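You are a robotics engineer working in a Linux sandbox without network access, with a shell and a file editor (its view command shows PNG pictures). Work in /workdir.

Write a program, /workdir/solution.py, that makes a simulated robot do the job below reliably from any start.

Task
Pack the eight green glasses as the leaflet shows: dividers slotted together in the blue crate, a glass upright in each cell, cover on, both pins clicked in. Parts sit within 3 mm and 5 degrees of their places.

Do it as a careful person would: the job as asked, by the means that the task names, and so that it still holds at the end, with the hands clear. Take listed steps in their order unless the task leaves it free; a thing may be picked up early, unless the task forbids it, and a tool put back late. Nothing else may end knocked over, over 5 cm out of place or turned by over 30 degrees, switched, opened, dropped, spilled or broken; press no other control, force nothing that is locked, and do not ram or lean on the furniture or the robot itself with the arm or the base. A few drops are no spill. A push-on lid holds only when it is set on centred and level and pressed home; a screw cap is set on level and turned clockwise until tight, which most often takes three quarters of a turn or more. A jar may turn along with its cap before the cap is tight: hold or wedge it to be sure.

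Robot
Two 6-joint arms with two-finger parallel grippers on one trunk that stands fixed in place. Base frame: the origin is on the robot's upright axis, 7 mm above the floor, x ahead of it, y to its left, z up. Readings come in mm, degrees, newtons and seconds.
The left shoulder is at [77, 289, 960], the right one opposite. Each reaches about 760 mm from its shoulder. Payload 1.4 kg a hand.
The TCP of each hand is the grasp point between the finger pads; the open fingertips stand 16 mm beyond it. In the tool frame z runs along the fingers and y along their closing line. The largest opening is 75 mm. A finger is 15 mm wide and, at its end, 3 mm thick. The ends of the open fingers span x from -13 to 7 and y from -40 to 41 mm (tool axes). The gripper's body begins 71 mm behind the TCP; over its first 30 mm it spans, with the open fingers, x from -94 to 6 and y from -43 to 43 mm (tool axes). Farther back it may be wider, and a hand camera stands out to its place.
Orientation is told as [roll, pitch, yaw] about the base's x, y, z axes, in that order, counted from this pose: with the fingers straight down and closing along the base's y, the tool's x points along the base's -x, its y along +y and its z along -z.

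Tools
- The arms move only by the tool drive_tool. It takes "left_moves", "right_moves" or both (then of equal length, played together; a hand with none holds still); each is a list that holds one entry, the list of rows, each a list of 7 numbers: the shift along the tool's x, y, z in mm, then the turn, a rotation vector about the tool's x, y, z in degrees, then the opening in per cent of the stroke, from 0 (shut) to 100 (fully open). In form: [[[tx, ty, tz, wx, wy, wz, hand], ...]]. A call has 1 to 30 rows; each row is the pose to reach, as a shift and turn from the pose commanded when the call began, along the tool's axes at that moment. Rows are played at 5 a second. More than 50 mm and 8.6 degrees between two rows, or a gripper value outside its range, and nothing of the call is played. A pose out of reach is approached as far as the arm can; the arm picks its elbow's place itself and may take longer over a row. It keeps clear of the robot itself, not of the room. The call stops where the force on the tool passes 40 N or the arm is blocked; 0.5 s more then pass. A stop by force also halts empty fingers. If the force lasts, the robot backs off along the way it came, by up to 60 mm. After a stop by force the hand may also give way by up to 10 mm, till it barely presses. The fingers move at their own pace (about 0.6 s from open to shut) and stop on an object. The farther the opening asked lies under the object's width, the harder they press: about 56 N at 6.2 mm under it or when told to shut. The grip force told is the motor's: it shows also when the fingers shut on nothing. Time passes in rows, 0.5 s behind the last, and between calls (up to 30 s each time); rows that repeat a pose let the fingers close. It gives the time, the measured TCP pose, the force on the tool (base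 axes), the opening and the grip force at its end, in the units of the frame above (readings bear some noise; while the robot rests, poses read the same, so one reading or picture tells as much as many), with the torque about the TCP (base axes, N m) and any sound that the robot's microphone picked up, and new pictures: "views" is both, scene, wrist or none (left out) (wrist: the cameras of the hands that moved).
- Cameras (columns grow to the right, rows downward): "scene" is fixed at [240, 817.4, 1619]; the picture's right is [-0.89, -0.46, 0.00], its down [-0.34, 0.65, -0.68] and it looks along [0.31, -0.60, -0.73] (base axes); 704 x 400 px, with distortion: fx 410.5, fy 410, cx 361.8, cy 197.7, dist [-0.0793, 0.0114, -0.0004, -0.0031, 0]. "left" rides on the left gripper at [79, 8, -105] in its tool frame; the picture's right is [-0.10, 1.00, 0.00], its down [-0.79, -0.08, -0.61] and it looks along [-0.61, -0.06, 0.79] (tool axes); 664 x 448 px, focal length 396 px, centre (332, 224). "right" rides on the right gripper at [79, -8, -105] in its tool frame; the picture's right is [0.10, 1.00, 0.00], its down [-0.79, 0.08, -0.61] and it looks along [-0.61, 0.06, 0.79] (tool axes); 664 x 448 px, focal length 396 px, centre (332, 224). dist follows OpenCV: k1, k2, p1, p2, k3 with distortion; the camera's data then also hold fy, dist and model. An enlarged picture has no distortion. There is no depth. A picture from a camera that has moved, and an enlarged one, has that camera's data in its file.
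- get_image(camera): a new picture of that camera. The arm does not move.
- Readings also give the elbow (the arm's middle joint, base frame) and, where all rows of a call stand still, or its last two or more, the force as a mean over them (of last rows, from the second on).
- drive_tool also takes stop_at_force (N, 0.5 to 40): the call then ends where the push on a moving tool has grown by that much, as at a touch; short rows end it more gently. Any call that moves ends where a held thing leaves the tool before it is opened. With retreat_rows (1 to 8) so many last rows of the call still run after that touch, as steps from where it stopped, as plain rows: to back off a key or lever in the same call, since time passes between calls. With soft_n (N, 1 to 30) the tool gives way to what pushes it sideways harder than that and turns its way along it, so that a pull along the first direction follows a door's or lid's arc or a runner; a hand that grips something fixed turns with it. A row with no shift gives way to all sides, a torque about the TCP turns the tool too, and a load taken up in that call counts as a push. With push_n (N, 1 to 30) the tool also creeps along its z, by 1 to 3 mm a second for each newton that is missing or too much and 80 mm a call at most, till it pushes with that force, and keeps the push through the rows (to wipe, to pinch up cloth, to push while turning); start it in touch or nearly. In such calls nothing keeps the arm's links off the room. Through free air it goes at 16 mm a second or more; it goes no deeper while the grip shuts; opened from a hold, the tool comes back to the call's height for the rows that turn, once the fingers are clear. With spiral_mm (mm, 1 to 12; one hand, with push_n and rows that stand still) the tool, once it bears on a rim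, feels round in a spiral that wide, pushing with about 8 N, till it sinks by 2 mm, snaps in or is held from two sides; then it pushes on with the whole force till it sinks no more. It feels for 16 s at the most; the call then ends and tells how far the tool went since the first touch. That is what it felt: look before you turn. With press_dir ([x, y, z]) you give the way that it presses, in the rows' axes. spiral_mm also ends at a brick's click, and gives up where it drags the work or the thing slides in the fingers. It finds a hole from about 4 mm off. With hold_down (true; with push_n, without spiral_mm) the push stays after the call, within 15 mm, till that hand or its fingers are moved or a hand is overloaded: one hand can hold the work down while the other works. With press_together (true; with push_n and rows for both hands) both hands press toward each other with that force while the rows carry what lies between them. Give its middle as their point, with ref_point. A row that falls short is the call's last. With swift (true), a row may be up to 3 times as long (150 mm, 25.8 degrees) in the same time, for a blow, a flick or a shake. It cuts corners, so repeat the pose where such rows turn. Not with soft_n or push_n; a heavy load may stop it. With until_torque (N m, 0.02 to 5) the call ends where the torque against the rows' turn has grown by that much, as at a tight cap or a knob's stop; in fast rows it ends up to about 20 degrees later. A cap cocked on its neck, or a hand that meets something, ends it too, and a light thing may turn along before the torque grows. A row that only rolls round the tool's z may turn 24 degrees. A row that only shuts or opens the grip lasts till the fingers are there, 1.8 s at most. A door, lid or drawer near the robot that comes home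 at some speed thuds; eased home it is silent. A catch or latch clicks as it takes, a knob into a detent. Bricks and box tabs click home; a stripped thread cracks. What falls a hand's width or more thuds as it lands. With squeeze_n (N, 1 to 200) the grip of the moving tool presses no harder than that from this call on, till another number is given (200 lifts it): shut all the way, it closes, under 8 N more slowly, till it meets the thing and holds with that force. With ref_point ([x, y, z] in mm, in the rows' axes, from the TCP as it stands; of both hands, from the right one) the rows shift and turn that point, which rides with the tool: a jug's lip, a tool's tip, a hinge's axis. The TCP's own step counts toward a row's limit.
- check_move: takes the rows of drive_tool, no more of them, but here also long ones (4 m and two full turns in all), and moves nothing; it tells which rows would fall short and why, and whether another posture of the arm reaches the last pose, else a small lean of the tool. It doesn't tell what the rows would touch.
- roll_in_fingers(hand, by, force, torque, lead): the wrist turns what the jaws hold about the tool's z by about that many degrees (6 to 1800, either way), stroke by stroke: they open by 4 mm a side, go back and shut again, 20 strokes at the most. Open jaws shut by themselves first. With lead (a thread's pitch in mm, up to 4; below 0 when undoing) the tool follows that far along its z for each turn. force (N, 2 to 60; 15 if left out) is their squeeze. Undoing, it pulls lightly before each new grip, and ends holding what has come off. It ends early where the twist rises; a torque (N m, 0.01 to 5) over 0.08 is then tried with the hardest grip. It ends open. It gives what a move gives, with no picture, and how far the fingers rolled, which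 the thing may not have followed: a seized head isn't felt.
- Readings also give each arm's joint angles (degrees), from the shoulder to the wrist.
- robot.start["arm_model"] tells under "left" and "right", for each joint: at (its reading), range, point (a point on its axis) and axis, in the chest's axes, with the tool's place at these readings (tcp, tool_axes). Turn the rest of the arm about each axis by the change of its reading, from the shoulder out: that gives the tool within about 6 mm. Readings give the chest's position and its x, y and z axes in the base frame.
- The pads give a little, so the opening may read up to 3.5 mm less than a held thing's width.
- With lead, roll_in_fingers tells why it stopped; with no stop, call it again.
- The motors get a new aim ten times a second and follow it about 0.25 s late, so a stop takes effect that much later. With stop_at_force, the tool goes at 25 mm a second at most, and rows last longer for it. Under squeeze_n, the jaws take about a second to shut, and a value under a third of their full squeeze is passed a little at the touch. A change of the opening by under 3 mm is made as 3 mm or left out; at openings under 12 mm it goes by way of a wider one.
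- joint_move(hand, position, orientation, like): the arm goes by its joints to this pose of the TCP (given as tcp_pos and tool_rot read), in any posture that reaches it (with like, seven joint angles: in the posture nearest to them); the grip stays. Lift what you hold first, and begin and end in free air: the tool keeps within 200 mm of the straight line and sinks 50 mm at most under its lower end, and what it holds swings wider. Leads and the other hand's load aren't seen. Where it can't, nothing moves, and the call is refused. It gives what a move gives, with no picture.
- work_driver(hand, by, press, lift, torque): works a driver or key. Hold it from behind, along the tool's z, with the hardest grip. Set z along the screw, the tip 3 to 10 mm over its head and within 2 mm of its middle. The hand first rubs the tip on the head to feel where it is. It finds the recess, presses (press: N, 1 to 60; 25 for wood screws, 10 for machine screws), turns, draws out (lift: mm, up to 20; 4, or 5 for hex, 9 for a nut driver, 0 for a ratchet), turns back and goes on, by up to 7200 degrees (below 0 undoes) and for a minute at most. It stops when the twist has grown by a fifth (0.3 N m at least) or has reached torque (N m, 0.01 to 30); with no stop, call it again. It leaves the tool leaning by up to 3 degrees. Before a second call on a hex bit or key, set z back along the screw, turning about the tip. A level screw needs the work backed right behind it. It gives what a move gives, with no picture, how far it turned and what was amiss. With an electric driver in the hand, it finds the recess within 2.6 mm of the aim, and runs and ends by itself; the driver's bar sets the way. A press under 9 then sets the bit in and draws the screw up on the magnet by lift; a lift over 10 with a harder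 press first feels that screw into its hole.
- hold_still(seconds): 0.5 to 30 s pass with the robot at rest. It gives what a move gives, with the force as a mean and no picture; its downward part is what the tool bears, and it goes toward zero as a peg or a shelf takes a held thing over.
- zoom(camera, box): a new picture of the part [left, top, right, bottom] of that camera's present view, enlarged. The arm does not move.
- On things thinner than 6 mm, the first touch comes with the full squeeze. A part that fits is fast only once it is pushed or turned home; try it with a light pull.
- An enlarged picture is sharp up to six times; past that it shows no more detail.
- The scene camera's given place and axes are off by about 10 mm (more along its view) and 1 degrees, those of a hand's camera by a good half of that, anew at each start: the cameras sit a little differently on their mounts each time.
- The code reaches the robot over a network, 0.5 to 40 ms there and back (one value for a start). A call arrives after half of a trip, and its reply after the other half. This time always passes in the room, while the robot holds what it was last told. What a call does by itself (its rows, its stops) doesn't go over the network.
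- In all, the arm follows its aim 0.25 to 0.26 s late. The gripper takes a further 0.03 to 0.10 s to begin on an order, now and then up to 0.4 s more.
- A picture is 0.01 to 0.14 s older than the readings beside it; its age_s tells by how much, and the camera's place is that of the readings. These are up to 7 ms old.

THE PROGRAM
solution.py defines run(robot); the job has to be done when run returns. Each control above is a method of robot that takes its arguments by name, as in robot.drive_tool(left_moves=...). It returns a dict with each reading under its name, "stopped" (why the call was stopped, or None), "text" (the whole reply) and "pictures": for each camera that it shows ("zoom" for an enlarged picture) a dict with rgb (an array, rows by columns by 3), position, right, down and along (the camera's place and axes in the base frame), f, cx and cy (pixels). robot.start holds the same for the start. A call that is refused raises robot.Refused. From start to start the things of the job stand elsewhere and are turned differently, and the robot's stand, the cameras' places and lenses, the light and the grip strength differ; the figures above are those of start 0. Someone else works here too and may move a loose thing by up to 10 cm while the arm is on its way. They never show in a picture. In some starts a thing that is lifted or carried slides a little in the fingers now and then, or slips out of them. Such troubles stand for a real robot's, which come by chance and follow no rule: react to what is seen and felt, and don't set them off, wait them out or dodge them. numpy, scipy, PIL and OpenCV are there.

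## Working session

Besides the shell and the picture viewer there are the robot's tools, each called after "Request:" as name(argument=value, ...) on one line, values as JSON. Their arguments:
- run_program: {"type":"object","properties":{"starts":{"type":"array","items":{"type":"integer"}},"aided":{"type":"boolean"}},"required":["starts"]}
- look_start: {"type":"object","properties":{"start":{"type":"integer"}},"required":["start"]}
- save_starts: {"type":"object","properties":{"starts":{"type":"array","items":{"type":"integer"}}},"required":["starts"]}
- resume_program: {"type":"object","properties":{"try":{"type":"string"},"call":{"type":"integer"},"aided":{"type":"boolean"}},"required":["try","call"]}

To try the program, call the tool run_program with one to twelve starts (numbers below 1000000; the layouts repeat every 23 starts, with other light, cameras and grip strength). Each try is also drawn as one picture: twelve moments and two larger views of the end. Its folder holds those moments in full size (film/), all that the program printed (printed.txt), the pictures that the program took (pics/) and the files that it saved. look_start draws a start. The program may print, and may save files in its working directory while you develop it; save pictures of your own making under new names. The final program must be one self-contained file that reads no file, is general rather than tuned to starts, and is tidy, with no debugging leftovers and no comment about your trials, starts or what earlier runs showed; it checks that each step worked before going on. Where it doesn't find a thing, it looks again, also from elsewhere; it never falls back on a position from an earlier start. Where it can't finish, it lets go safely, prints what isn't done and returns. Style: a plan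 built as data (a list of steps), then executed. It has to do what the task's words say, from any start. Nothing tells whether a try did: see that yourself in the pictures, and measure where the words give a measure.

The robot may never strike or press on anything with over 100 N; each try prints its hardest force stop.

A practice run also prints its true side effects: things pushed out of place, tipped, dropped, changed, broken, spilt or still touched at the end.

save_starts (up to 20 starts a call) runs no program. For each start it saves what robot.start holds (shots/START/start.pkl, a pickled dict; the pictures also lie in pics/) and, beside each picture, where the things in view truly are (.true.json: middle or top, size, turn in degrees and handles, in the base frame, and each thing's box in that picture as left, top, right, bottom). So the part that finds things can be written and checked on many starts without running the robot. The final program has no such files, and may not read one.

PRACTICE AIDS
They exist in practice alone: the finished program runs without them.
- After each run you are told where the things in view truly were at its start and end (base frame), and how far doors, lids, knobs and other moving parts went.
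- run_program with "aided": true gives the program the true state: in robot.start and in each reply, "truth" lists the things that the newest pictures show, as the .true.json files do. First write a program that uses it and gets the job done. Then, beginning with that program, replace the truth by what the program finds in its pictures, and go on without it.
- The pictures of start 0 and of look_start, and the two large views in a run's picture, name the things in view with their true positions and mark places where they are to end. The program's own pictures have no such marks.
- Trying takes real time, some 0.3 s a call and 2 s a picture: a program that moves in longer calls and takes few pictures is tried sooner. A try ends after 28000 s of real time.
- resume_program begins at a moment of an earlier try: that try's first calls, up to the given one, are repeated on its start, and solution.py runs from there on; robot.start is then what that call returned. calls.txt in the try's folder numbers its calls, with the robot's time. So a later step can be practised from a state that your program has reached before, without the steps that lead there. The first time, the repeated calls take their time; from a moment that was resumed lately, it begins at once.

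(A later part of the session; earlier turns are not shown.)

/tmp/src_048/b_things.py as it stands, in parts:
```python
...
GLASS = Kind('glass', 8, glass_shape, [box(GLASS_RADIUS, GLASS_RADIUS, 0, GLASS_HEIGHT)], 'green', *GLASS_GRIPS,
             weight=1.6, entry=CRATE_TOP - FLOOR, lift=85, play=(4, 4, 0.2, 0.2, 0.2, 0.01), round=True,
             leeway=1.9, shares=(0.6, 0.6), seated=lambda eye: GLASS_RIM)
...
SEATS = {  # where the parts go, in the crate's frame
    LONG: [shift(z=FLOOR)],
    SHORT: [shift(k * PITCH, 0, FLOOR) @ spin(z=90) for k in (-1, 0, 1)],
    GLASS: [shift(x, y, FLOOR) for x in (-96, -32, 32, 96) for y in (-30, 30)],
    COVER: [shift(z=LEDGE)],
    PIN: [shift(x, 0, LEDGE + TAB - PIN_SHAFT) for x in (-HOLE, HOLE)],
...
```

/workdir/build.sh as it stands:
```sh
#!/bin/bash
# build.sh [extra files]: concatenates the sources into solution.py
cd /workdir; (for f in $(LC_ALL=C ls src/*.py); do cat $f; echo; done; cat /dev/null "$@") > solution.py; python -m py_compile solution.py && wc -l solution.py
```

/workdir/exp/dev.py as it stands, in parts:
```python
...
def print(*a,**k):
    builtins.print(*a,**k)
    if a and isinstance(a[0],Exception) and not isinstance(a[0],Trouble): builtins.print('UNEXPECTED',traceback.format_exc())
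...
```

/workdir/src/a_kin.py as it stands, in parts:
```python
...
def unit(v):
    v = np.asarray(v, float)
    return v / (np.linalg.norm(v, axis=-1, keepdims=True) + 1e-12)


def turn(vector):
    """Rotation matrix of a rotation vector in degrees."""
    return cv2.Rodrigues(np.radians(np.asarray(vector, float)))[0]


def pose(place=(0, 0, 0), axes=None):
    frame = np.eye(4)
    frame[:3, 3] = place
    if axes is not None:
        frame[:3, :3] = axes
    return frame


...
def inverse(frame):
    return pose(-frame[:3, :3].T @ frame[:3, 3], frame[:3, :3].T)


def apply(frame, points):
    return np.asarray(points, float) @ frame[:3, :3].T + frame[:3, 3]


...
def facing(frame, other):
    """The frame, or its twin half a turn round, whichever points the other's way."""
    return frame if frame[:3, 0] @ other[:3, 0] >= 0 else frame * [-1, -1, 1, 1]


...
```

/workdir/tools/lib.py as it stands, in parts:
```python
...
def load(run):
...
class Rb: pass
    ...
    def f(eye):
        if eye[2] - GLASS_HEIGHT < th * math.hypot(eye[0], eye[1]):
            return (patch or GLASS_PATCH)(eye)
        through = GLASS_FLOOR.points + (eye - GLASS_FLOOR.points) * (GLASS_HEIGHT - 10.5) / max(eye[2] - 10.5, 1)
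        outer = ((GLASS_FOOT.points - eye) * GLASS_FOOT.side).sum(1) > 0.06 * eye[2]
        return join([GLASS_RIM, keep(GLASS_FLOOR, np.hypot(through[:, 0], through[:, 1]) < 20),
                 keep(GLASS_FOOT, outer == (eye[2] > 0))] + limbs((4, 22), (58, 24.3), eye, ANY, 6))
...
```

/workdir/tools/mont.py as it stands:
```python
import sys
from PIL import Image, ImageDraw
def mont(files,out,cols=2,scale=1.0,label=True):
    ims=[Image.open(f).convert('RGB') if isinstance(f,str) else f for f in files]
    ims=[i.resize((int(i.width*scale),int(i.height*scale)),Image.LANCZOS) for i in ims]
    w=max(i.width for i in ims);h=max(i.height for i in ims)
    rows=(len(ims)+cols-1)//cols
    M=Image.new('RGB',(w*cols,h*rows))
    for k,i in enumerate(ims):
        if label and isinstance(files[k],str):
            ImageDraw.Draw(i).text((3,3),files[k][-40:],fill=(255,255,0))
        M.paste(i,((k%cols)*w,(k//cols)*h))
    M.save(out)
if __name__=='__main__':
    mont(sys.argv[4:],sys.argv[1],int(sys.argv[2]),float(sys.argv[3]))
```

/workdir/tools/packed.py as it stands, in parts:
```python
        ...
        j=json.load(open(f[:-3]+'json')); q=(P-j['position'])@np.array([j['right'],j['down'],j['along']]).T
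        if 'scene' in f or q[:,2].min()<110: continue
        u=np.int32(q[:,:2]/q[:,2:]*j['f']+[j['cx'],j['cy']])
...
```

View /workdir/view/packed.png

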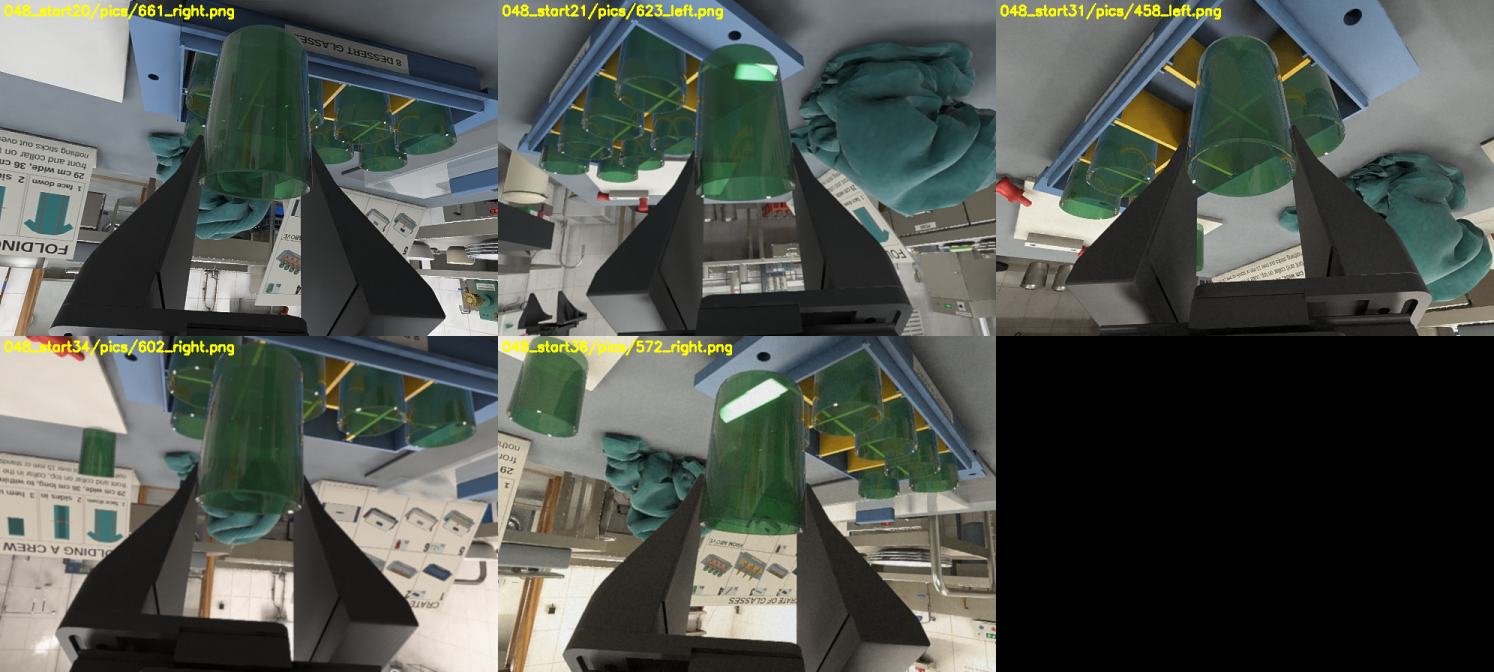

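```bash
cd /workdir && cat src/h_scene.py
```

```text
# ---------------------------------------------------------------- getting to know the scene

CRATE_POINTS = np.array([(x, y, LEDGE) for x in np.linspace(-1, 1, 7) * CRATE_LENGTH for y in (-CRATE_WIDTH, CRATE_WIDTH)])
SIDES = np.array([(0, 0, 0), (-0.35, 0, 0), (0.2, 0.3, 0), (0.2, -0.3, 0)])
SURVEY = [(340, 0), (560, 0), (560, 220), (340, 220), (320, 440), (540, 440)]
REST = {'left': forward('left', [75, 5, 100, 75, 0, 0]), 'right': forward('right', [-75, 5, 100, 75, 0, 0])}


class Scout:
    """Keeps the bench up to date with the hands' cameras."""

    def __init__(self, robot):
        self.robot = robot
        self.arms = {hand: Arm(robot, hand) for hand in HANDS}
        self.bench = Bench()
        self.busy = None

    def use(self, hand):
        """The arm that works next; the other one goes to rest."""
        arm = self.arms[hand]
        if self.busy not in (None, arm):
            self.rest(self.busy)
        self.busy = arm
        return arm

    def rest(self, arm):
        self.bench.travel(arm, arm.tool_at(backward(arm.hand, REST[arm.hand])[0]))
        self.busy = None

    def wake(self):
        for arm in self.arms.values():
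            arm.relax()
            self.rest(arm)

    def search_crate(self, arm, near=None):
        spots = [(450, 0), (450, 220), (450, -220), (350, 0), (560, 0), (400, 400), (400, -400)]
        for x, y in ([] if near is None else [near[:2, 3]]) + spots:
            picture = self.bench.look(arm, apply(shift(x, y, self.bench.table) @ spin(z=90), CRATE_POINTS), (430,))
            found = find_crate(picture, self.bench.table, self.bench.crate_shape(), 6)
            if found:
                return picture, found
        raise Trouble('the crate is not to be seen')

    def calibrate(self, arm, near=None):
        """Looks at the crate from many sides to learn where this hand and its camera truly are."""
        picture, found = self.search_crate(arm, near)
        fingers, sightings, visited, refused = False, [], [], 0
        for _ in range(30):
            if found:
                seen = inverse(picture.eye) @ found.frame
                fingers = fingers or arm.find_fingers()
                crate = levelled(found.frame)
            if found and fingers:
                sightings.append(arm.sighting(seen, found.spread))
                crate, misses = arm.calibrate(sightings)
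                if len(sightings) > 5 and misses.max() > 9:
                    del sightings[misses.argmax()]
                    refused += 1
                    if refused % 3 == 0:  # the crate has been moved meanwhile
                        sightings, crate = [], levelled(found.frame)
                elif len(sightings) == 10:
                    return crate
            visited.append(arm.joints)
            tools, joints, share, _ = self.bench.views(arm, apply(crate, CRATE_POINTS), (250, 310, 380),
                                                       leans=(0, 15, 30, 42))
            novelty = np.min([np.linalg.norm((joints - old) * [2, 1, 0.7, 1, 1, 0.4], axis=1) for old in visited], 0)
            merit = novelty + 150 * np.minimum(share, 0.85) - 0.25 * abs(joints - arm.joints).max(1)
            self.bench.travel(arm, tools[merit.argmax()])
            picture = arm.picture()
            found = fit([picture], EMPTY_CRATE, crate, (8, 8, 8, 2, 2, 2), (8, 5, 3.5, 2.5, 2.5))
            if found.share < 0.8:
                found = find_crate(picture, crate[2, 3], EMPTY_CRATE, 4)
        raise Trouble(f'the {arm.hand} arm could not be calibrated')

    def get_ready(self):
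        """Calibrates both arms and gives them one room, in which they see the crate at the same place."""
        self.wake()
        crates = {}
        for hand in HANDS:
            crates[hand] = self.calibrate(self.use(hand), crates.get('left'))
        for hand in HANDS * 2:
            now = facing(levelled(self.search_crate(self.use(hand), crates[hand])[1].frame), crates[hand])
            if np.hypot(*(apply(now, CRATE_POINTS) - apply(crates[hand], CRATE_POINTS)).T[:2]).max() < 6:
                break
            crates[hand] = now
        place = (crates['left'][:3, 3] + crates['right'][:3, 3]) / 2
        crate = pose(place, crates['left'][:3, :3]) @ spin(z=wrap(heading(crates['right']) - heading(crates['left']), 180) / 2)
        for hand, arm in self.arms.items():
            arm.room = facing(crate, crates[hand]) @ inverse(crates[hand])
        self.bench.table, self.bench.things = place[2], [Thing(CRATE, crate)]
        self.bench.unseen(place[0] + 40)
        return True

    def sweep(self, hand, height, spots):
        """Pictures of this hand's side of the bench; a spot is how far ahead, and how far beside the crate."""
        arm = self.use(hand)
        arm.grip(0)
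        for ahead, beside in spots:
            middle = (ahead, self.bench.crate.frame[1, 3] + beside * np.sign(ARM_FOOT[hand][1]), self.bench.table)
            points = lattice(*box(0.3 * height, 0.3 * height, 0, 0), 50) + middle
            if len(self.bench.views(arm, points, (height,), pixel=(0, -55))[0]):
                yield self.bench.look(arm, points, (height,), pixel=(0, -55))

    def survey(self):
        bench = self.bench
        albums = [list(self.sweep(hand, 440, SURVEY)) for hand in HANDS]
        for kind in FINDERS:
            bench.things += find(kind, albums[0] + albums[1], bench.table, bench.things)[:kind.count]
        for kind in (LONG, SHORT, COVER, GLASS):
            self.search(kind)
        bench.map_table(albums)
        return True

    def search(self, kind):
        """Looks where a thing fell, then all over the bench from nearer and nearer, till none of its kind is missing."""
        def looks():
            if kind in bench.fallen:
                points = lattice(*box(90, 90, 0, 0), 45) + [*bench.fallen[kind][:2], bench.table + 30]
                arm = self.use('left' if bench.fallen[kind][1] > 0 else 'right')
                arm.opening = STROKE
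                yield from (bench.look(arm, points, (330, 380), UP + side) for side in SIDES)
            for height, hand in itertools.product((380, 290), HANDS[::-1] if kind.round else HANDS):
                yield from self.sweep(hand, height, [(ahead, beside + height - 380) for beside in range(0, 700, 170)
                                                     for ahead in (260, 440, 620)[::1 if beside % 340 else -1]])

        bench = self.bench
        for picture in looks() if bench.missing(kind) else ():
            self.review(picture, kind)
            if not bench.missing(kind):
                break

    def review(self, picture, kind, focus=None):
        """Updates the loose things of a kind from a picture, which may have been aimed at one of them."""
        bench, unseen, new = self.bench, self.bench.loose(kind), []
        for found in find(kind, [picture], bench.table, [thing for thing in bench.things if thing not in unseen]):
            same = [thing for thing in unseen if thing.is_at(found)]
            if not same:
                new.append(found)
                continue
            unseen.remove(same[0])
            if same[0] is focus or picture.sees(found.hull).mean() > 0.9:
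                same[0].frame = found.frame
        for found in new:
            moved = [thing for thing in unseen if thing is not focus and np.linalg.norm(thing.middle - found.middle) < 130]
            if moved and not bench.missing(kind) and picture.sees(found.hull).mean() > 0.7:
                gone = max(moved, key=lambda thing: picture.sees(thing.hull).mean())
                unseen.remove(gone)
                bench.things.remove(gone)
            if bench.missing(kind):
                bench.things.append(found)
        if kind in bench.fallen and bench.missing(kind):
            rest = picture.without([thing.hull for thing in bench.things if FINDERS.get(thing.kind) is FINDERS[kind]])
            bench.things += find(kind, [rest], bench.table, bench.things, find_fallen)[:1]

    def inspect(self, arm, thing):
        """Looks closely at a loose thing and at what lies around it; tells whether it is still there."""
        bench, kind, arm.opening = self.bench, thing.kind, STROKE
        distance = 190 + 0.4 * np.ptp(kind.hull[:, 0])
        for side in np.roll(SIDES, -thing.looks, 0)[:3]:
            picture = bench.look(arm, thing.hull, (distance, distance + 50), thing.best_side(ARM_FOOT[arm.hand]) + side)
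            thing.looks += 1
            if any(map(thing.is_at, find(kind, [picture], bench.table))) or self.see_thing(picture, thing, 6, 0.7):
                break
        else:
            bench.lose(thing, thing.frame)
        for other in FINDERS:
            if any(gaps(blocks_of(other, near.frame), as_balls(thing.hull)[None])[0] < 110
                   for near in bench.loose(other)) or (other, kind) == (HOLDER, PIN):
                self.review(picture, other, thing)
        return thing in bench.things

    def see_thing(self, picture, thing, slack, least=0.55):
        """Updates a thing's pose from a picture; tells whether it is within `slack` mm of where it was."""
        kind = thing.kind
        if kind is CRATE or thing.seat is not None:
            return self.see_crate(self.busy, picture, slack, least)
        centre = pose(kind.middle)
        turns = [1.2, 1.2, 0.01] if kind.round else [0.2, 0.1, 0.4]
        aside = ring([(0, 1.4 * slack), (0, 2.4 * slack)]) @ picture.eye[:3, :3].T @ thing.frame[:3, :3]
        jumps = [pose(spot) for spot in aside] + [shift(x) for x in (-9, -5, 5, 9) if slack > 4]
        found = refit(picture, kind.centred(thing.frame), thing.frame @ centre, slack,
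                      np.array([1, 1, 1, *turns]) * slack / 2, jumps, 0.08 if slack > 4 else 0.2)
        if found.share < least or found.count < 30 * least:
            return False
        thing.frame = found.frame @ inverse(centre)
        return True

    def see_crate(self, arm, picture, slack, least=0.55):
        """Updates the crate's pose from a picture; tells whether it is within `slack` mm of where it was."""
        hulls = [apply(arm.tool @ arm.hold, arm.held.kind.opaque)] if arm.held else []
        jumps = [pose(spot) for spot in ring([(0, min(2 * slack, 9))]) if slack > 1]
        found = refit(picture.without(hulls), self.bench.crate_shape(), self.bench.crate.frame, slack,
                      np.array([1, 1, 1, 0.2, 0.2, 0.3]) * slack / 2, jumps)
        if found.share < least or found.count < 45 * least:
            return False
        self.bench.set_crate(found.frame)
        return True

    def locate_crate(self, arm):
        """Finds the crate anew, wherever it may be; gives the picture that shows it."""
        crate = self.bench.crate
        picture = self.bench.look(arm, apply(crate.frame, CRATE_POINTS), (290, 350))
        if not self.see_crate(arm, picture, 10, 0.7):
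            picture, found = self.search_crate(arm, crate.frame)
            self.bench.set_crate(found.frame)
        return picture

    def seat_seen(self, picture, thing):
        """Where the picture shows a packed thing, in the crate's frame, or None."""
        kind, crate = thing.kind, self.bench.crate.frame
        found = refit(picture, kind.seated, thing.frame, 5, kind.play, kind.perches)
        if found.share < 0.5 or found.count < (22 if kind is GLASS else 10):
            return None
        if kind is COVER:
            crate = shift(z=self.bench.table - crate[2, 3]) @ levelled(crate)
            crate = refit(picture, CRATE_FLANGES, crate, 4, (2, 2, 1, 0.4, 0.4, 0.7)).frame
        return inverse(crate) @ found.frame

    def confirm(self, arm, thing, picture=None):
        """Gives the frame in which a packed thing is seen. If it sits amiss, that is noted; if it is not seen, it is lost."""
        def looks():
            yield from [picture] if picture else []
            for side in SIDES:
                arm.opening = STROKE
                look = self.bench.look(arm, thing.hull, (250, 300), thing.best_side(ARM_FOOT[arm.hand]) + side)
                yield look if self.see_crate(arm, look, 7) else self.locate_crate(arm)

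        seen, amiss = None, False
        for look in looks():
            seen = self.seat_seen(look, thing)
            if seen is not None:
                miss = np.linalg.norm(difference(thing.seat, seen).reshape(2, 3), axis=1).max()
                amiss = thing.kind is not PIN and miss > thing.leeway
                if look is not picture or not amiss:
                    break
        if seen is None:
            self.bench.lose(thing, thing.frame)
            raise Trouble(f'the {thing.kind.name} does not show in its seat')
        if amiss:
            thing.seat, thing.frame = seen, self.bench.crate.frame @ seen
        thing.leeway += 0.2
        return self.bench.crate.frame @ seen
```

```bash
cd /workdir && sed -i 's/q\[:,2\].min()<110/q[:,2].mean()<215 or j["along"][2]>-.75/; s/        sc=((h>40).*/        m=cv2.cvtColor(im[250:252,330:332],cv2.COLOR_BGR2HSV); sc=min(((h>35)\&(h<98)\&(s>60)).sum(),7)+int(f.split("\/")[-1].split("_")[0])\/5000/' tools/packed.py && python3 tools/packed.py 048 20:509,6,767,108 21:426,104,764,-125 31:373,163,758,-84 34:443,61,770,102 36:392,211,763,102; grep -n "leeway" src/*.py
```

```text
src/b_things.py:44:    leeway: float = 2.3  # how far it may be seen off its seat before it is put in anew
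src/b_things.py:104:             leeway=1.9, shares=(0.6, 0.6), seated=lambda eye: GLASS_RIM)
src/b_things.py:137:        self.leeway = kind.leeway
src/h_scene.py:234:                amiss = thing.kind is not PIN and miss > thing.leeway
src/h_scene.py:242:        thing.leeway += 0.2
```

View /workdir/view/packed.png

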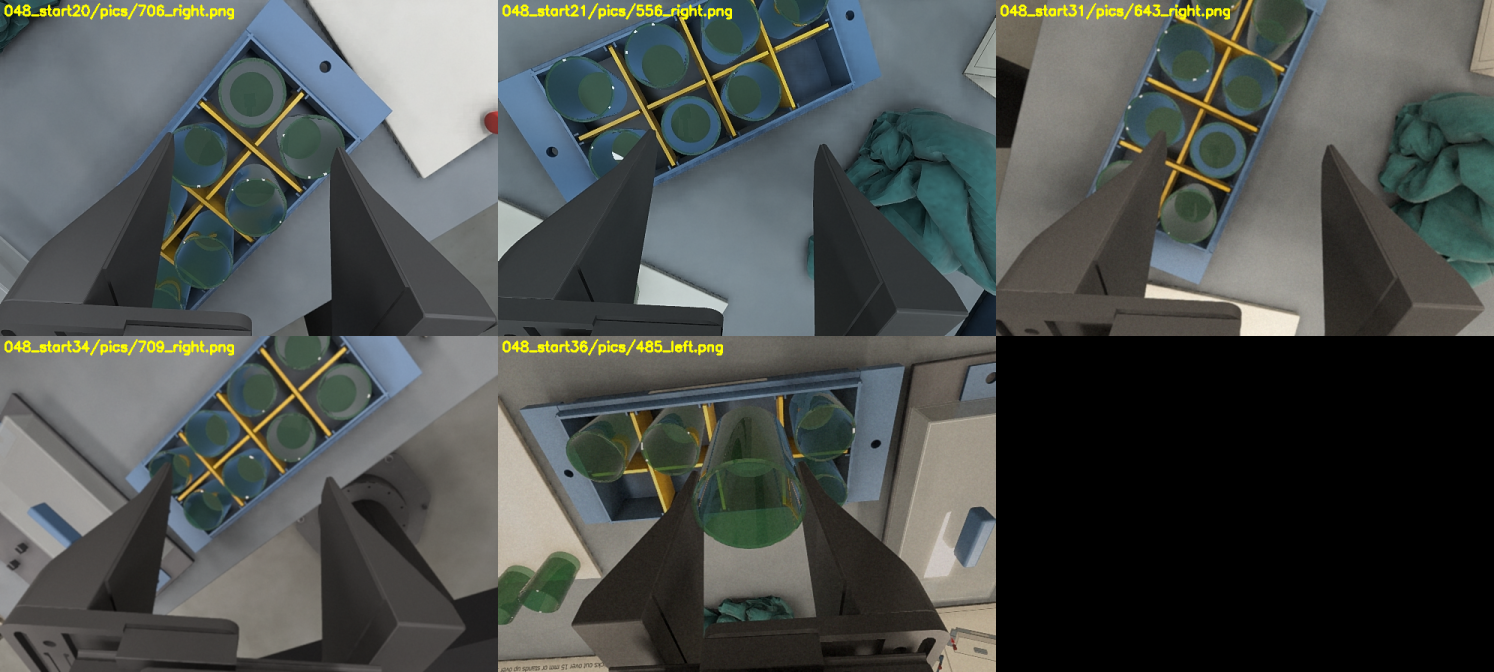

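```bash
cd /workdir && cat tools/fin.py; cat tools/t_gl.py; cat tools/lib.py; ls runs | cut -c1-3 | uniq -c | tr '\n' ' '; df -h . | tail -1
```

```text
"""fin.py NNN: true misses of the parts (mm sideways/height/tilt) as last seen"""
from lib import *
import re
NAMES={LONG:'long div',SHORT:'short div',GLASS:'dessert',COVER:'cover',PIN:'pin'}
for run in sorted(sum((glob.glob(f'/workdir/runs/{a}*') for a in sys.argv[1:]),[]),key=lambda d:int(re.findall(r'start(\d+)',d)[0])):
    P=pickle.load(open(run+'/dev.pkl','rb'))['pics']; out=[]; C=np.eye(4); res={}
    for d in P:
        T=d['truth'] or []; c=[t for t in T if 'blue glass' in t['name']]
        if not c: continue
        c=c[0]; C=facing(pose((*c['centre'][:2],c['foot_top_z'][0]),turn((0,0,c['yaw']))),C)
        for k,n in NAMES.items():
            for i,s in enumerate(SEATS[k]):
                for t in T:
                    v=apply(inverse(C),(*t['centre'][:2],t['foot_top_z'][0]))-s[:3,3] if n in t['name'] and 'holder' not in t['name'] and 'centre' in t else np.ones(3)*99
                    if np.linalg.norm(v)<20: res[k.name,i]=(np.hypot(*v[:2]),v[2],t['tilt'])
    for k in NAMES:
        r=[v for (n,i),v in res.items() if n==k.name]
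        out.append(k.name[:2]+('' if len(r)==k.count else '(%d!)'%len(r))+' '+' '.join('%.1f/%d/%d'%tuple(v) for v in (r if k is PIN else [np.max(r,0)] if r else [])))
    print(run.split('/')[-1],' | '.join(out))
"""t_gl.py KIND runs: detection rate of loose things in logged pictures"""
from lib import *
kind,name={'g':(GLASS,'dessert'),'p':(PIN,'locking'),'l':(LONG,'long div'),'s':(SHORT,'short div'),'c':(COVER,'cover')}[sys.argv[1]]
N=[];miss=[];false=[];t0=time.process_time();cnt=0
for run in sorted(sum((glob.glob(f'/workdir/runs/{a}*') for a in sys.argv[2:]),[])):
    R=Run(run)
    if 'states' not in R.D: continue
    n0=min(R.D['states']); B=state(R,n0).bench
    c=[t for d in R.P if d['n']<=n0 for t in d['truth'] if 'blue glass' in t['name']][-1]
    M=B.crate.frame@inverse(facing(pose((*c['centre'][:2],c['foot_top_z'][0]),turn((0,0,c['yaw']))),B.crate.frame)); fitted={f[0] for f in R.D['fits']}; seen=set()
    for k,d in enumerate(R.P):
        key=tuple((d['eye'][:3,3]/40).round())
        if k<22 or k in fitted or d['held'] or key in seen: continue
        seen.add(key); p=R.pic(k); cr=[t['centre'] for t in d['truth'] if 'blue glass' in t['name']]
        A=[(apply(M,t['centre']),t) for t in d['truth'] if name in t['name']]
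        T=[(x,t) for x,t in A if p.sees(apply(pose(x)@spin(z=t['yaw']),kind.hull-kind.middle)).mean()>.95 and not(cr and np.linalg.norm(np.subtract(cr[0],t['centre']))<(160 if kind is PIN else 112))]
        if not T: continue
        F=find(kind,[p],B.table); cnt+=1
        for x,t in T:
            ok=any(np.linalg.norm(f.middle-x)<16 and abs(tilt(f.frame)-t['tilt'])<7 for f in F); near=np.linalg.norm(x-p.eye[:3,3])<300; N.append((ok,near,t['tilt']>3))
            if not ok and near: miss.append('%s:%d(%d)'%(run.split('start')[1],k,t['tilt']))
        false+=['%s:%d'%(run.split('start')[1],k) for f in F if all(np.linalg.norm(f.middle-x)>22 for x,t in A)]
N=np.array(N)
for near in(1,0):
    for tl in(0,1): m=(N[:,1]==near)&(N[:,2]==tl); print('near',near,'tilted',tl,N[m,0].sum(),'/',m.sum(),end=' | ')
print('\nmiss',*miss,'\nfalse',*false,'cpu/pic %.2f'%((time.process_time()-t0)/cnt))
import sys,pickle,json,glob,os,time
os.environ.setdefault('OMP_NUM_THREADS','1'); os.environ.setdefault('OPENBLAS_NUM_THREADS','1')
sys.path.insert(0,'/workdir/tools')
for _f in sorted(glob.glob(os.environ.get('SRC','/workdir/src')+'/*.py')): exec(compile(open(_f).read(),_f,'exec'))
from PIL import Image
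from mont import mont
np.set_printoptions(precision=2,suppress=True,linewidth=200)
def load(run):
    log=pickle.load(open(run+'/log.pkl','rb')); out=[]; last={}
    F={c:sorted(glob.glob(f'{run}/pics/*_{c}.png'),key=lambda f:int(os.path.basename(f).split('_')[0])) for c in ('left','right','scene','zoom')}
    for i,(name,kw,r) in enumerate(log):
        if 'left_tcp_pos' in r or 'right_tcp_pos' in r: last={**last,**r}
        for c,p in (r.get('pictures') or {}).items():
            f=F[c].pop(0) if F[c] else ''
            out.append(dict(i=i,cam=c,of=kw.get('camera',c),file=f,p=p,state=last,truth=r.get('truth')))
    return log,out
def rgb(d): return np.array(Image.open(d['file']).convert('RGB'))
def camT(p):
    U,_,V=np.linalg.svd(np.array([p['right'],p['down'],p['along']]).T); return pose(p['position'],U@V)
def draw(pic,items,z=1,box=None,clear=False,text=None):
    im=np.clip(as_float(pic),0,255).astype(np.uint8)
    if clear: im=np.where(pic.clear[...,None]>0,im,im//2+np.uint8([60,0,60]))
    l,t,r,b=box or (0,0,664,448)
    v=cv2.resize(im[t:b,l:r],None,fx=z,fy=z,interpolation=cv2.INTER_CUBIC)
    for k,(shape,T) in enumerate(items):
        e=shape(apply(inverse(T),pic.eye[:3,3])); X=apply(T,e.points)
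        for u in pic.project(X):
            x,y=((u-[l,t]+.5)*z-.5).round().astype(int)
            if 0<=x<v.shape[1] and 0<=y<v.shape[0]: v[y:y+2,x:x+2]=(255,0,255) if e.cue[0]!=RED else (0,255,255)
    if text: cv2.putText(v,text,(4,14),0,.5,(255,255,0),1)
    return Image.fromarray(v)
def drawfit(pic,shape,T,size=(664,448),reach=2.5,text=None,pad=12):
    e=shape(apply(inverse(T),pic.eye[:3,3]));X=apply(T,e.points);vis=pic.sees(X);U=pic.project(X)[vis]
    if not len(U): U=pic.project(X)
    lo=np.maximum(U.min(0)-pad,0);hi=np.minimum(U.max(0)+pad,[664,448]);z=min(np.array(size)/np.maximum(hi-lo,10))
    v=cv2.warpAffine(np.clip(as_float(pic),0,255).astype(np.uint8),np.array([[z,0,-lo[0]*z],[0,z,-lo[1]*z]]),size,flags=cv2.INTER_CUBIC)
    s=seek_edges(pic,shape,T,reach);good=set()
    if s: er,_=misfit(pic,T,*s[:3]);good={tuple(x) for x in s[0][abs(er)<.4*reach]}
    for u,x in zip(U,e.points[vis]):
        a,b=((u-lo)*z).round().astype(int);v[max(b-1,0):b+1,max(a-1,0):a+1]=(0,255,0) if tuple(x) in good else (255,0,255)
    if text: cv2.putText(v,text,(4,14),0,.45,(255,255,0),1)
    return Image.fromarray(v)
class Run:
    def __init__(s,run):
        s.run=run if '/' in run else sorted(glob.glob(f'runs/*_start{run}'))[-1]; s.D=pickle.load(open(s.run+'/dev.pkl','rb')); s.P=s.D['pics']
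        F={c:sorted(glob.glob(f'{s.run}/pics/*_{c}.png'),key=lambda f:int(os.path.basename(f).split('_')[0])) for c in ('left','right','zoom')}
        for c in F:
            mine=[d for d in s.P if d['cam']==c]
            fs=F[c][len(F[c])-len(mine):] if len(F[c])>=len(mine) else F[c][(c!='zoom'):]
            for d,f in zip(mine,fs): d['file']=f
    def pic(s,k):
        d=s.P[k]; p=Picture(dict(rgb=rgb(d),f=d['f'],cx=d['c'][0]+.5,cy=d['c'][1]+.5),d['eye'],d['gains']); p.clear=cv2.imdecode(d['clear'],0); p.d=d; p.k=k; return p
    def marks(s,n): return [(s.pic(k),T) for m,k,T in s.D['marks'] if m==n]
def plane(p,T,o,a,b,ra,rb,z,step=5):
    A,Bv=np.meshgrid(np.arange(*ra,1/z),np.arange(rb[1],rb[0],-1/z)); X=np.array(o)+A[...,None]*np.array(a)+Bv[...,None]*np.array(b)
    v=np.clip(sample(as_float(p),p.project(apply(T,X)),cv2.INTER_CUBIC),0,255).astype(np.uint8)
    for x in range(-(-int(ra[0])//step)*step,int(ra[1]),step):
        i=int(round((x-ra[0])*z))
        if x%(2*step)==0: cv2.putText(v,str(x),(i-10,10),0,.35,(0,255,255),1)
        for y in range(-(-int(rb[0])//step)*step,int(rb[1]),step):
            j=int(round((rb[1]-y)*z)); v[j:j+2,i:i+2]=(255,0,255)
            if y%(2*step)==0: cv2.putText(v,str(y),(0,j+4),0,.35,(0,255,255),1)
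    return Image.fromarray(v)
def mapview(B,pics,extra=()):
    G=FINE; acc=np.zeros(G.xy.shape[:2]+(3,)); w=np.zeros(G.xy.shape[:2])
    for p in pics:
        for c in range(3): f,s=G.flatten(p,as_float(p)[...,c],B.table); acc[...,c]+=f
        w+=s
    im=np.ascontiguousarray(np.clip(acc/np.maximum(w,1e-3)[...,None],0,255).astype(np.uint8))
    cs,_=cv2.findContours(cv2.resize((B.bare>0).astype(np.uint8),im.shape[1::-1]),cv2.RETR_LIST,cv2.CHAIN_APPROX_NONE); cv2.drawContours(im,cs,-1,(0,255,0),1)
    for col,bl in (((255,0,255),B.clutter),((255,255,0),B.blocks()),((255,0,0),extra)):
        for f,h,*_ in bl:
            P=(apply(f,corners(-h,h))[:,:2]-G.corner)/G.cell; cv2.polylines(im,[cv2.convexHull(P[:,::-1].round().astype(np.int32))],True,col,1)
    return Image.fromarray(im[::-1,::-1][40:,100:-130])
class Rb: pass
def state(R,n):
    r=Rb(); r.start=pickle.load(open('/workdir/shots/0/start.pkl','rb')); J=Packer(r); n=max(k for k in R.D['states'] if k<=n); S=pickle.loads(R.D['states'][n]); B=J.bench
    vars(B).update(S['bench']); B.clutter=[Block(*b) for b in B.clutter]; B.bare=R.D['bare']; B.things=[]
    if 'back' not in S['bench']: b=B.clutter.pop(0); B.back=b.frame@shift(-b.half[0],0,-b.half[2])
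    for name,v in S['things']: t=Thing([k for k in (CRATE,*FINDERS) if k.name==name][0],v['frame']); vars(t).update(v); B.things.append(t)
    for h,(v,k) in S['arms'].items(): vars(J.arms[h]).update(v); J.arms[h].held=None if k is None else B.things[k]
    return J
def track(R,name):
    last=None
    for k,d in enumerate(R.P):
        now=[(t['centre'],t['yaw'],t['tilt']) for t in d['truth'] or [] if name in t['name']]
        if now and (last is None or any(min(np.linalg.norm(np.subtract(a[0],b[0])) for b in last)>2.5 for a in now)): print('p%d c%d'%(k,d['n']),now); last=now
def gshape(th,patch=None):
    def f(eye):
        if eye[2] - GLASS_HEIGHT < th * math.hypot(eye[0], eye[1]):
            return (patch or GLASS_PATCH)(eye)
        through = GLASS_FLOOR.points + (eye - GLASS_FLOOR.points) * (GLASS_HEIGHT - 10.5) / max(eye[2] - 10.5, 1)
        outer = ((GLASS_FOOT.points - eye) * GLASS_FOOT.side).sum(1) > 0.06 * eye[2]
        return join([GLASS_RIM, keep(GLASS_FLOOR, np.hypot(through[:, 0], through[:, 1]) < 20),
                 keep(GLASS_FOOT, outer == (eye[2] > 0))] + limbs((4, 22), (58, 24.3), eye, ANY, 6))
    return f
FR=(1.5,0.6,1.5,1.8,2,1.8)
      1 002       1 004       4 005       1 006       1 007       1 008       8 009       1 010       1 011       1 012       1 013       4 014       3 015       8 016      10 017       1 018       8 019       8 020       8 021       2 022       4 023       3 024       8 025       9 026       8 027       1 030       1 031       1 032       1 033       1 034       1 035       1 036       1 037       1 038       8 039       1 040       1 041       1 042       1 043       8 044      10 045       1 046       1 047      10 048 /dev/vda        252G   12G   70G  15% /
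```

```bash
cd /workdir && cat > tools/t_seat.py <<'EOF'
"""t_seat.py batches: seen against true miss of the packed glasses"""
from lib import *
A=[];FIN=[]
for run in sorted(sum((glob.glob(f'/workdir/runs/{a}*') for a in sys.argv[1:]),[])):
    D=pickle.load(open(run+'/dev.pkl','rb')); crate=None; last={}; first={}
    for k,who,e,F,G in D['fits']:
        if who=='see_crate': crate=F
        if who!='seat_seen' or crate is None: continue
        g=apply(inverse(crate),G[:3,3]); S=[(i,s) for i,s in enumerate(SEATS[GLASS]) if np.linalg.norm(s[:3,3]-g)<1]
        T=D['pics'][k]['truth']; c=[t for t in T if 'blue glass' in t['name']]
        if not S or not c: continue
        i,s=S[0]; c=c[0]; C=facing(pose((*c['centre'][:2],c['foot_top_z'][0]),turn((0,0,c['yaw']))),crate)
        tr=min(((apply(inverse(C),t['centre'])-s[:3,3])[:2] for t in T if 'dessert' in t['name']),key=np.linalg.norm)
        if np.linalg.norm(tr)>15: continue
        m=apply(inverse(crate),F[:3,3])-s[:3,3]; eye=apply(inverse(crate),D['pics'][k]['eye'][:3,3])-s[:3,3]; u=unit(eye[:2])
        A.append((*tr,*m,(m[:2]-tr)@u,(m[:2]-tr)@[-u[1],u[0]],np.degrees(np.arctan2(np.hypot(*eye[:2]),eye[2]-60)),i in last,*np.sign(s[:2,3]))); last[i]=(np.hypot(*tr),np.linalg.norm(m),k)
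    FIN+=[(*v,run[-11:]) for v in last.values()]
A=np.array(A); print(len(A),'true sd',A[:,:2].std(0),'outward mean',(A[:,:2]*A[:,9:11]).mean(0))
for a,b in((0,10),(10,20),(20,30),(30,60)):
    m=(A[:,7]>=a)&(A[:,7]<b); print(a,b,m.sum(),'err toward eye/side mean',A[m,5:7].mean(0),'sd',A[m,5:7].std(0),'max',np.hypot(*A[m,5:7].T).max(),'z',A[m,4].mean(),A[m,4].std())
FIN.sort(reverse=True); print(len(FIN),np.histogram([f[0] for f in FIN],np.arange(0,3.6,.5))[0]); print(*['%.1f seen %.1f p%d %s'%f for f in FIN[:10]],sep='\n')
EOF
python3 tools/t_seat.py 044 045; python3 - <<'EOF'
import pickle
P=pickle.load(open('/workdir/runs/045_start26/dev.pkl','rb'))['pics']
print(P[-20]['truth'][:2])
EOF
```

```text
297 true sd [0.83 0.84] outward mean [-0.05 -0.05]
0 10 176 err toward eye/side mean [-0.04 -0.01] sd [0.54 0.55] max 1.8050345232486793 z 0.02635077018406791 0.014764272271127619
10 20 70 err toward eye/side mean [-0.04 -0.17] sd [0.59 0.56] max 2.110127487654631 z 0.007056460661882673 0.006012691427293382
20 30 41 err toward eye/side mean [-0.07 -0.1 ] sd [0.72 0.82] max 2.7954748148897686 z 0.00144831525864081 0.005144146252866451
30 60 10 err toward eye/side mean [0.06 0.3 ] sd [0.78 0.53] max 1.6569478459034659 z -1.5379078092792042e-05 0.006674631961883394
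143 [32 56 33 14  7  1  0]
2.5 seen 2.2 p190 045_start63
2.3 seen 2.0 p173 044_start59
2.3 seen 1.3 p175 045_start73
2.2 seen 1.8 p180 045_start54
2.2 seen 1.4 p148 045_start63
2.1 seen 1.5 p177 044_start11
2.0 seen 1.9 p116 045_start71
2.0 seen 0.6 p194 045_start65
2.0 seen 0.6 p194 045_start65
2.0 seen 1.3 p185 045_start46
[{'name': 'blue glass crate', 'centre': [387.0, 21.0, 754.0], 'size': [331.0, 135.0, 46.0], 'yaw': 82.0, 'tilt': 0, 'foot_top_z': [731.0, 777.0]}, {'name': 'long divider', 'centre': [386.0, 21.0, 755.0], 'size': [252.0, 3.0, 40.0], 'yaw': -98.0, 'tilt': 0, 'foot_top_z': [735.0, 775.0]}]
```

```bash
cd /workdir && ./build.sh exp/dev.py && cat tools/s.py
```

```text
2439 solution.py
"""s.py NNN : short summary of a batch"""
import sys,glob,re
for d in sorted(glob.glob(f'/workdir/runs/{sys.argv[1]}*'),key=lambda d:int(re.findall(r'start(\d+)',d)[0])):
    out=['']; L=open(d+'/out.txt').read().split('\n'); pos=''; seen={}
    def note(t):
        t=re.sub(r'None |, approached as far as the arm can: row.*?: ',' ',t).strip(); key=re.sub(r'[\d.]+','',t)[:40]; seen[key]=seen.get(key,0)+1
        if seen[key]<=2: out.append(f'<{pos} {t[:80]}>')
    for l in L:
        m=re.match(r'\[(\d+) (\d+)s p(-?\d+)\] (.*)',l)
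        if not m:
            if l and not l.startswith((' ','Traceback','<run_path>.Trouble')): note(l)
            elif l.startswith('<run'): out.append('FAIL:'+l[19:70])
            continue
        pos=f'c{m[1]}p{m[3]}'; t=m[4]
        if t.startswith('TAKE'): w=t.split(); out.append(w[1][0].upper()+w[2][:2]+re.findall(r'lean (\d+)',t)[0])
        elif t.startswith('offer'): out[-1]+='.'
        elif t.startswith('press') and not t.startswith(('press -> 5','press -> 6')): out[-1]+='!'
        elif t.startswith('CLICK_IN'): out.append('push')
        elif t.startswith('LOCATE'): out[-1]+='@'
        elif t.startswith('REGRIP'): out[-1]+='G'
        elif t.startswith('SET_DOWN'): out[-1]+='>'
        elif t.startswith('CRATE_MOVE'):
            c=''.join(re.findall(r"', (\d)",t))
            if c[:5]!='13182': out.append(c)
        elif t.startswith('TEXT'):
            if 'snap' in t: out[-1]+='*'
            else: note(t[16:])
        elif t.startswith(('REFUSED','NOTE')): note(t)
        elif t.startswith('cpu'): out.append(f'[{m[2]}s p{m[3]} {t}]')
    print(d.split('_')[-1][5:]+':',' '.join(out),{k:n for k,n in seen.items() if n>2} or '')
```

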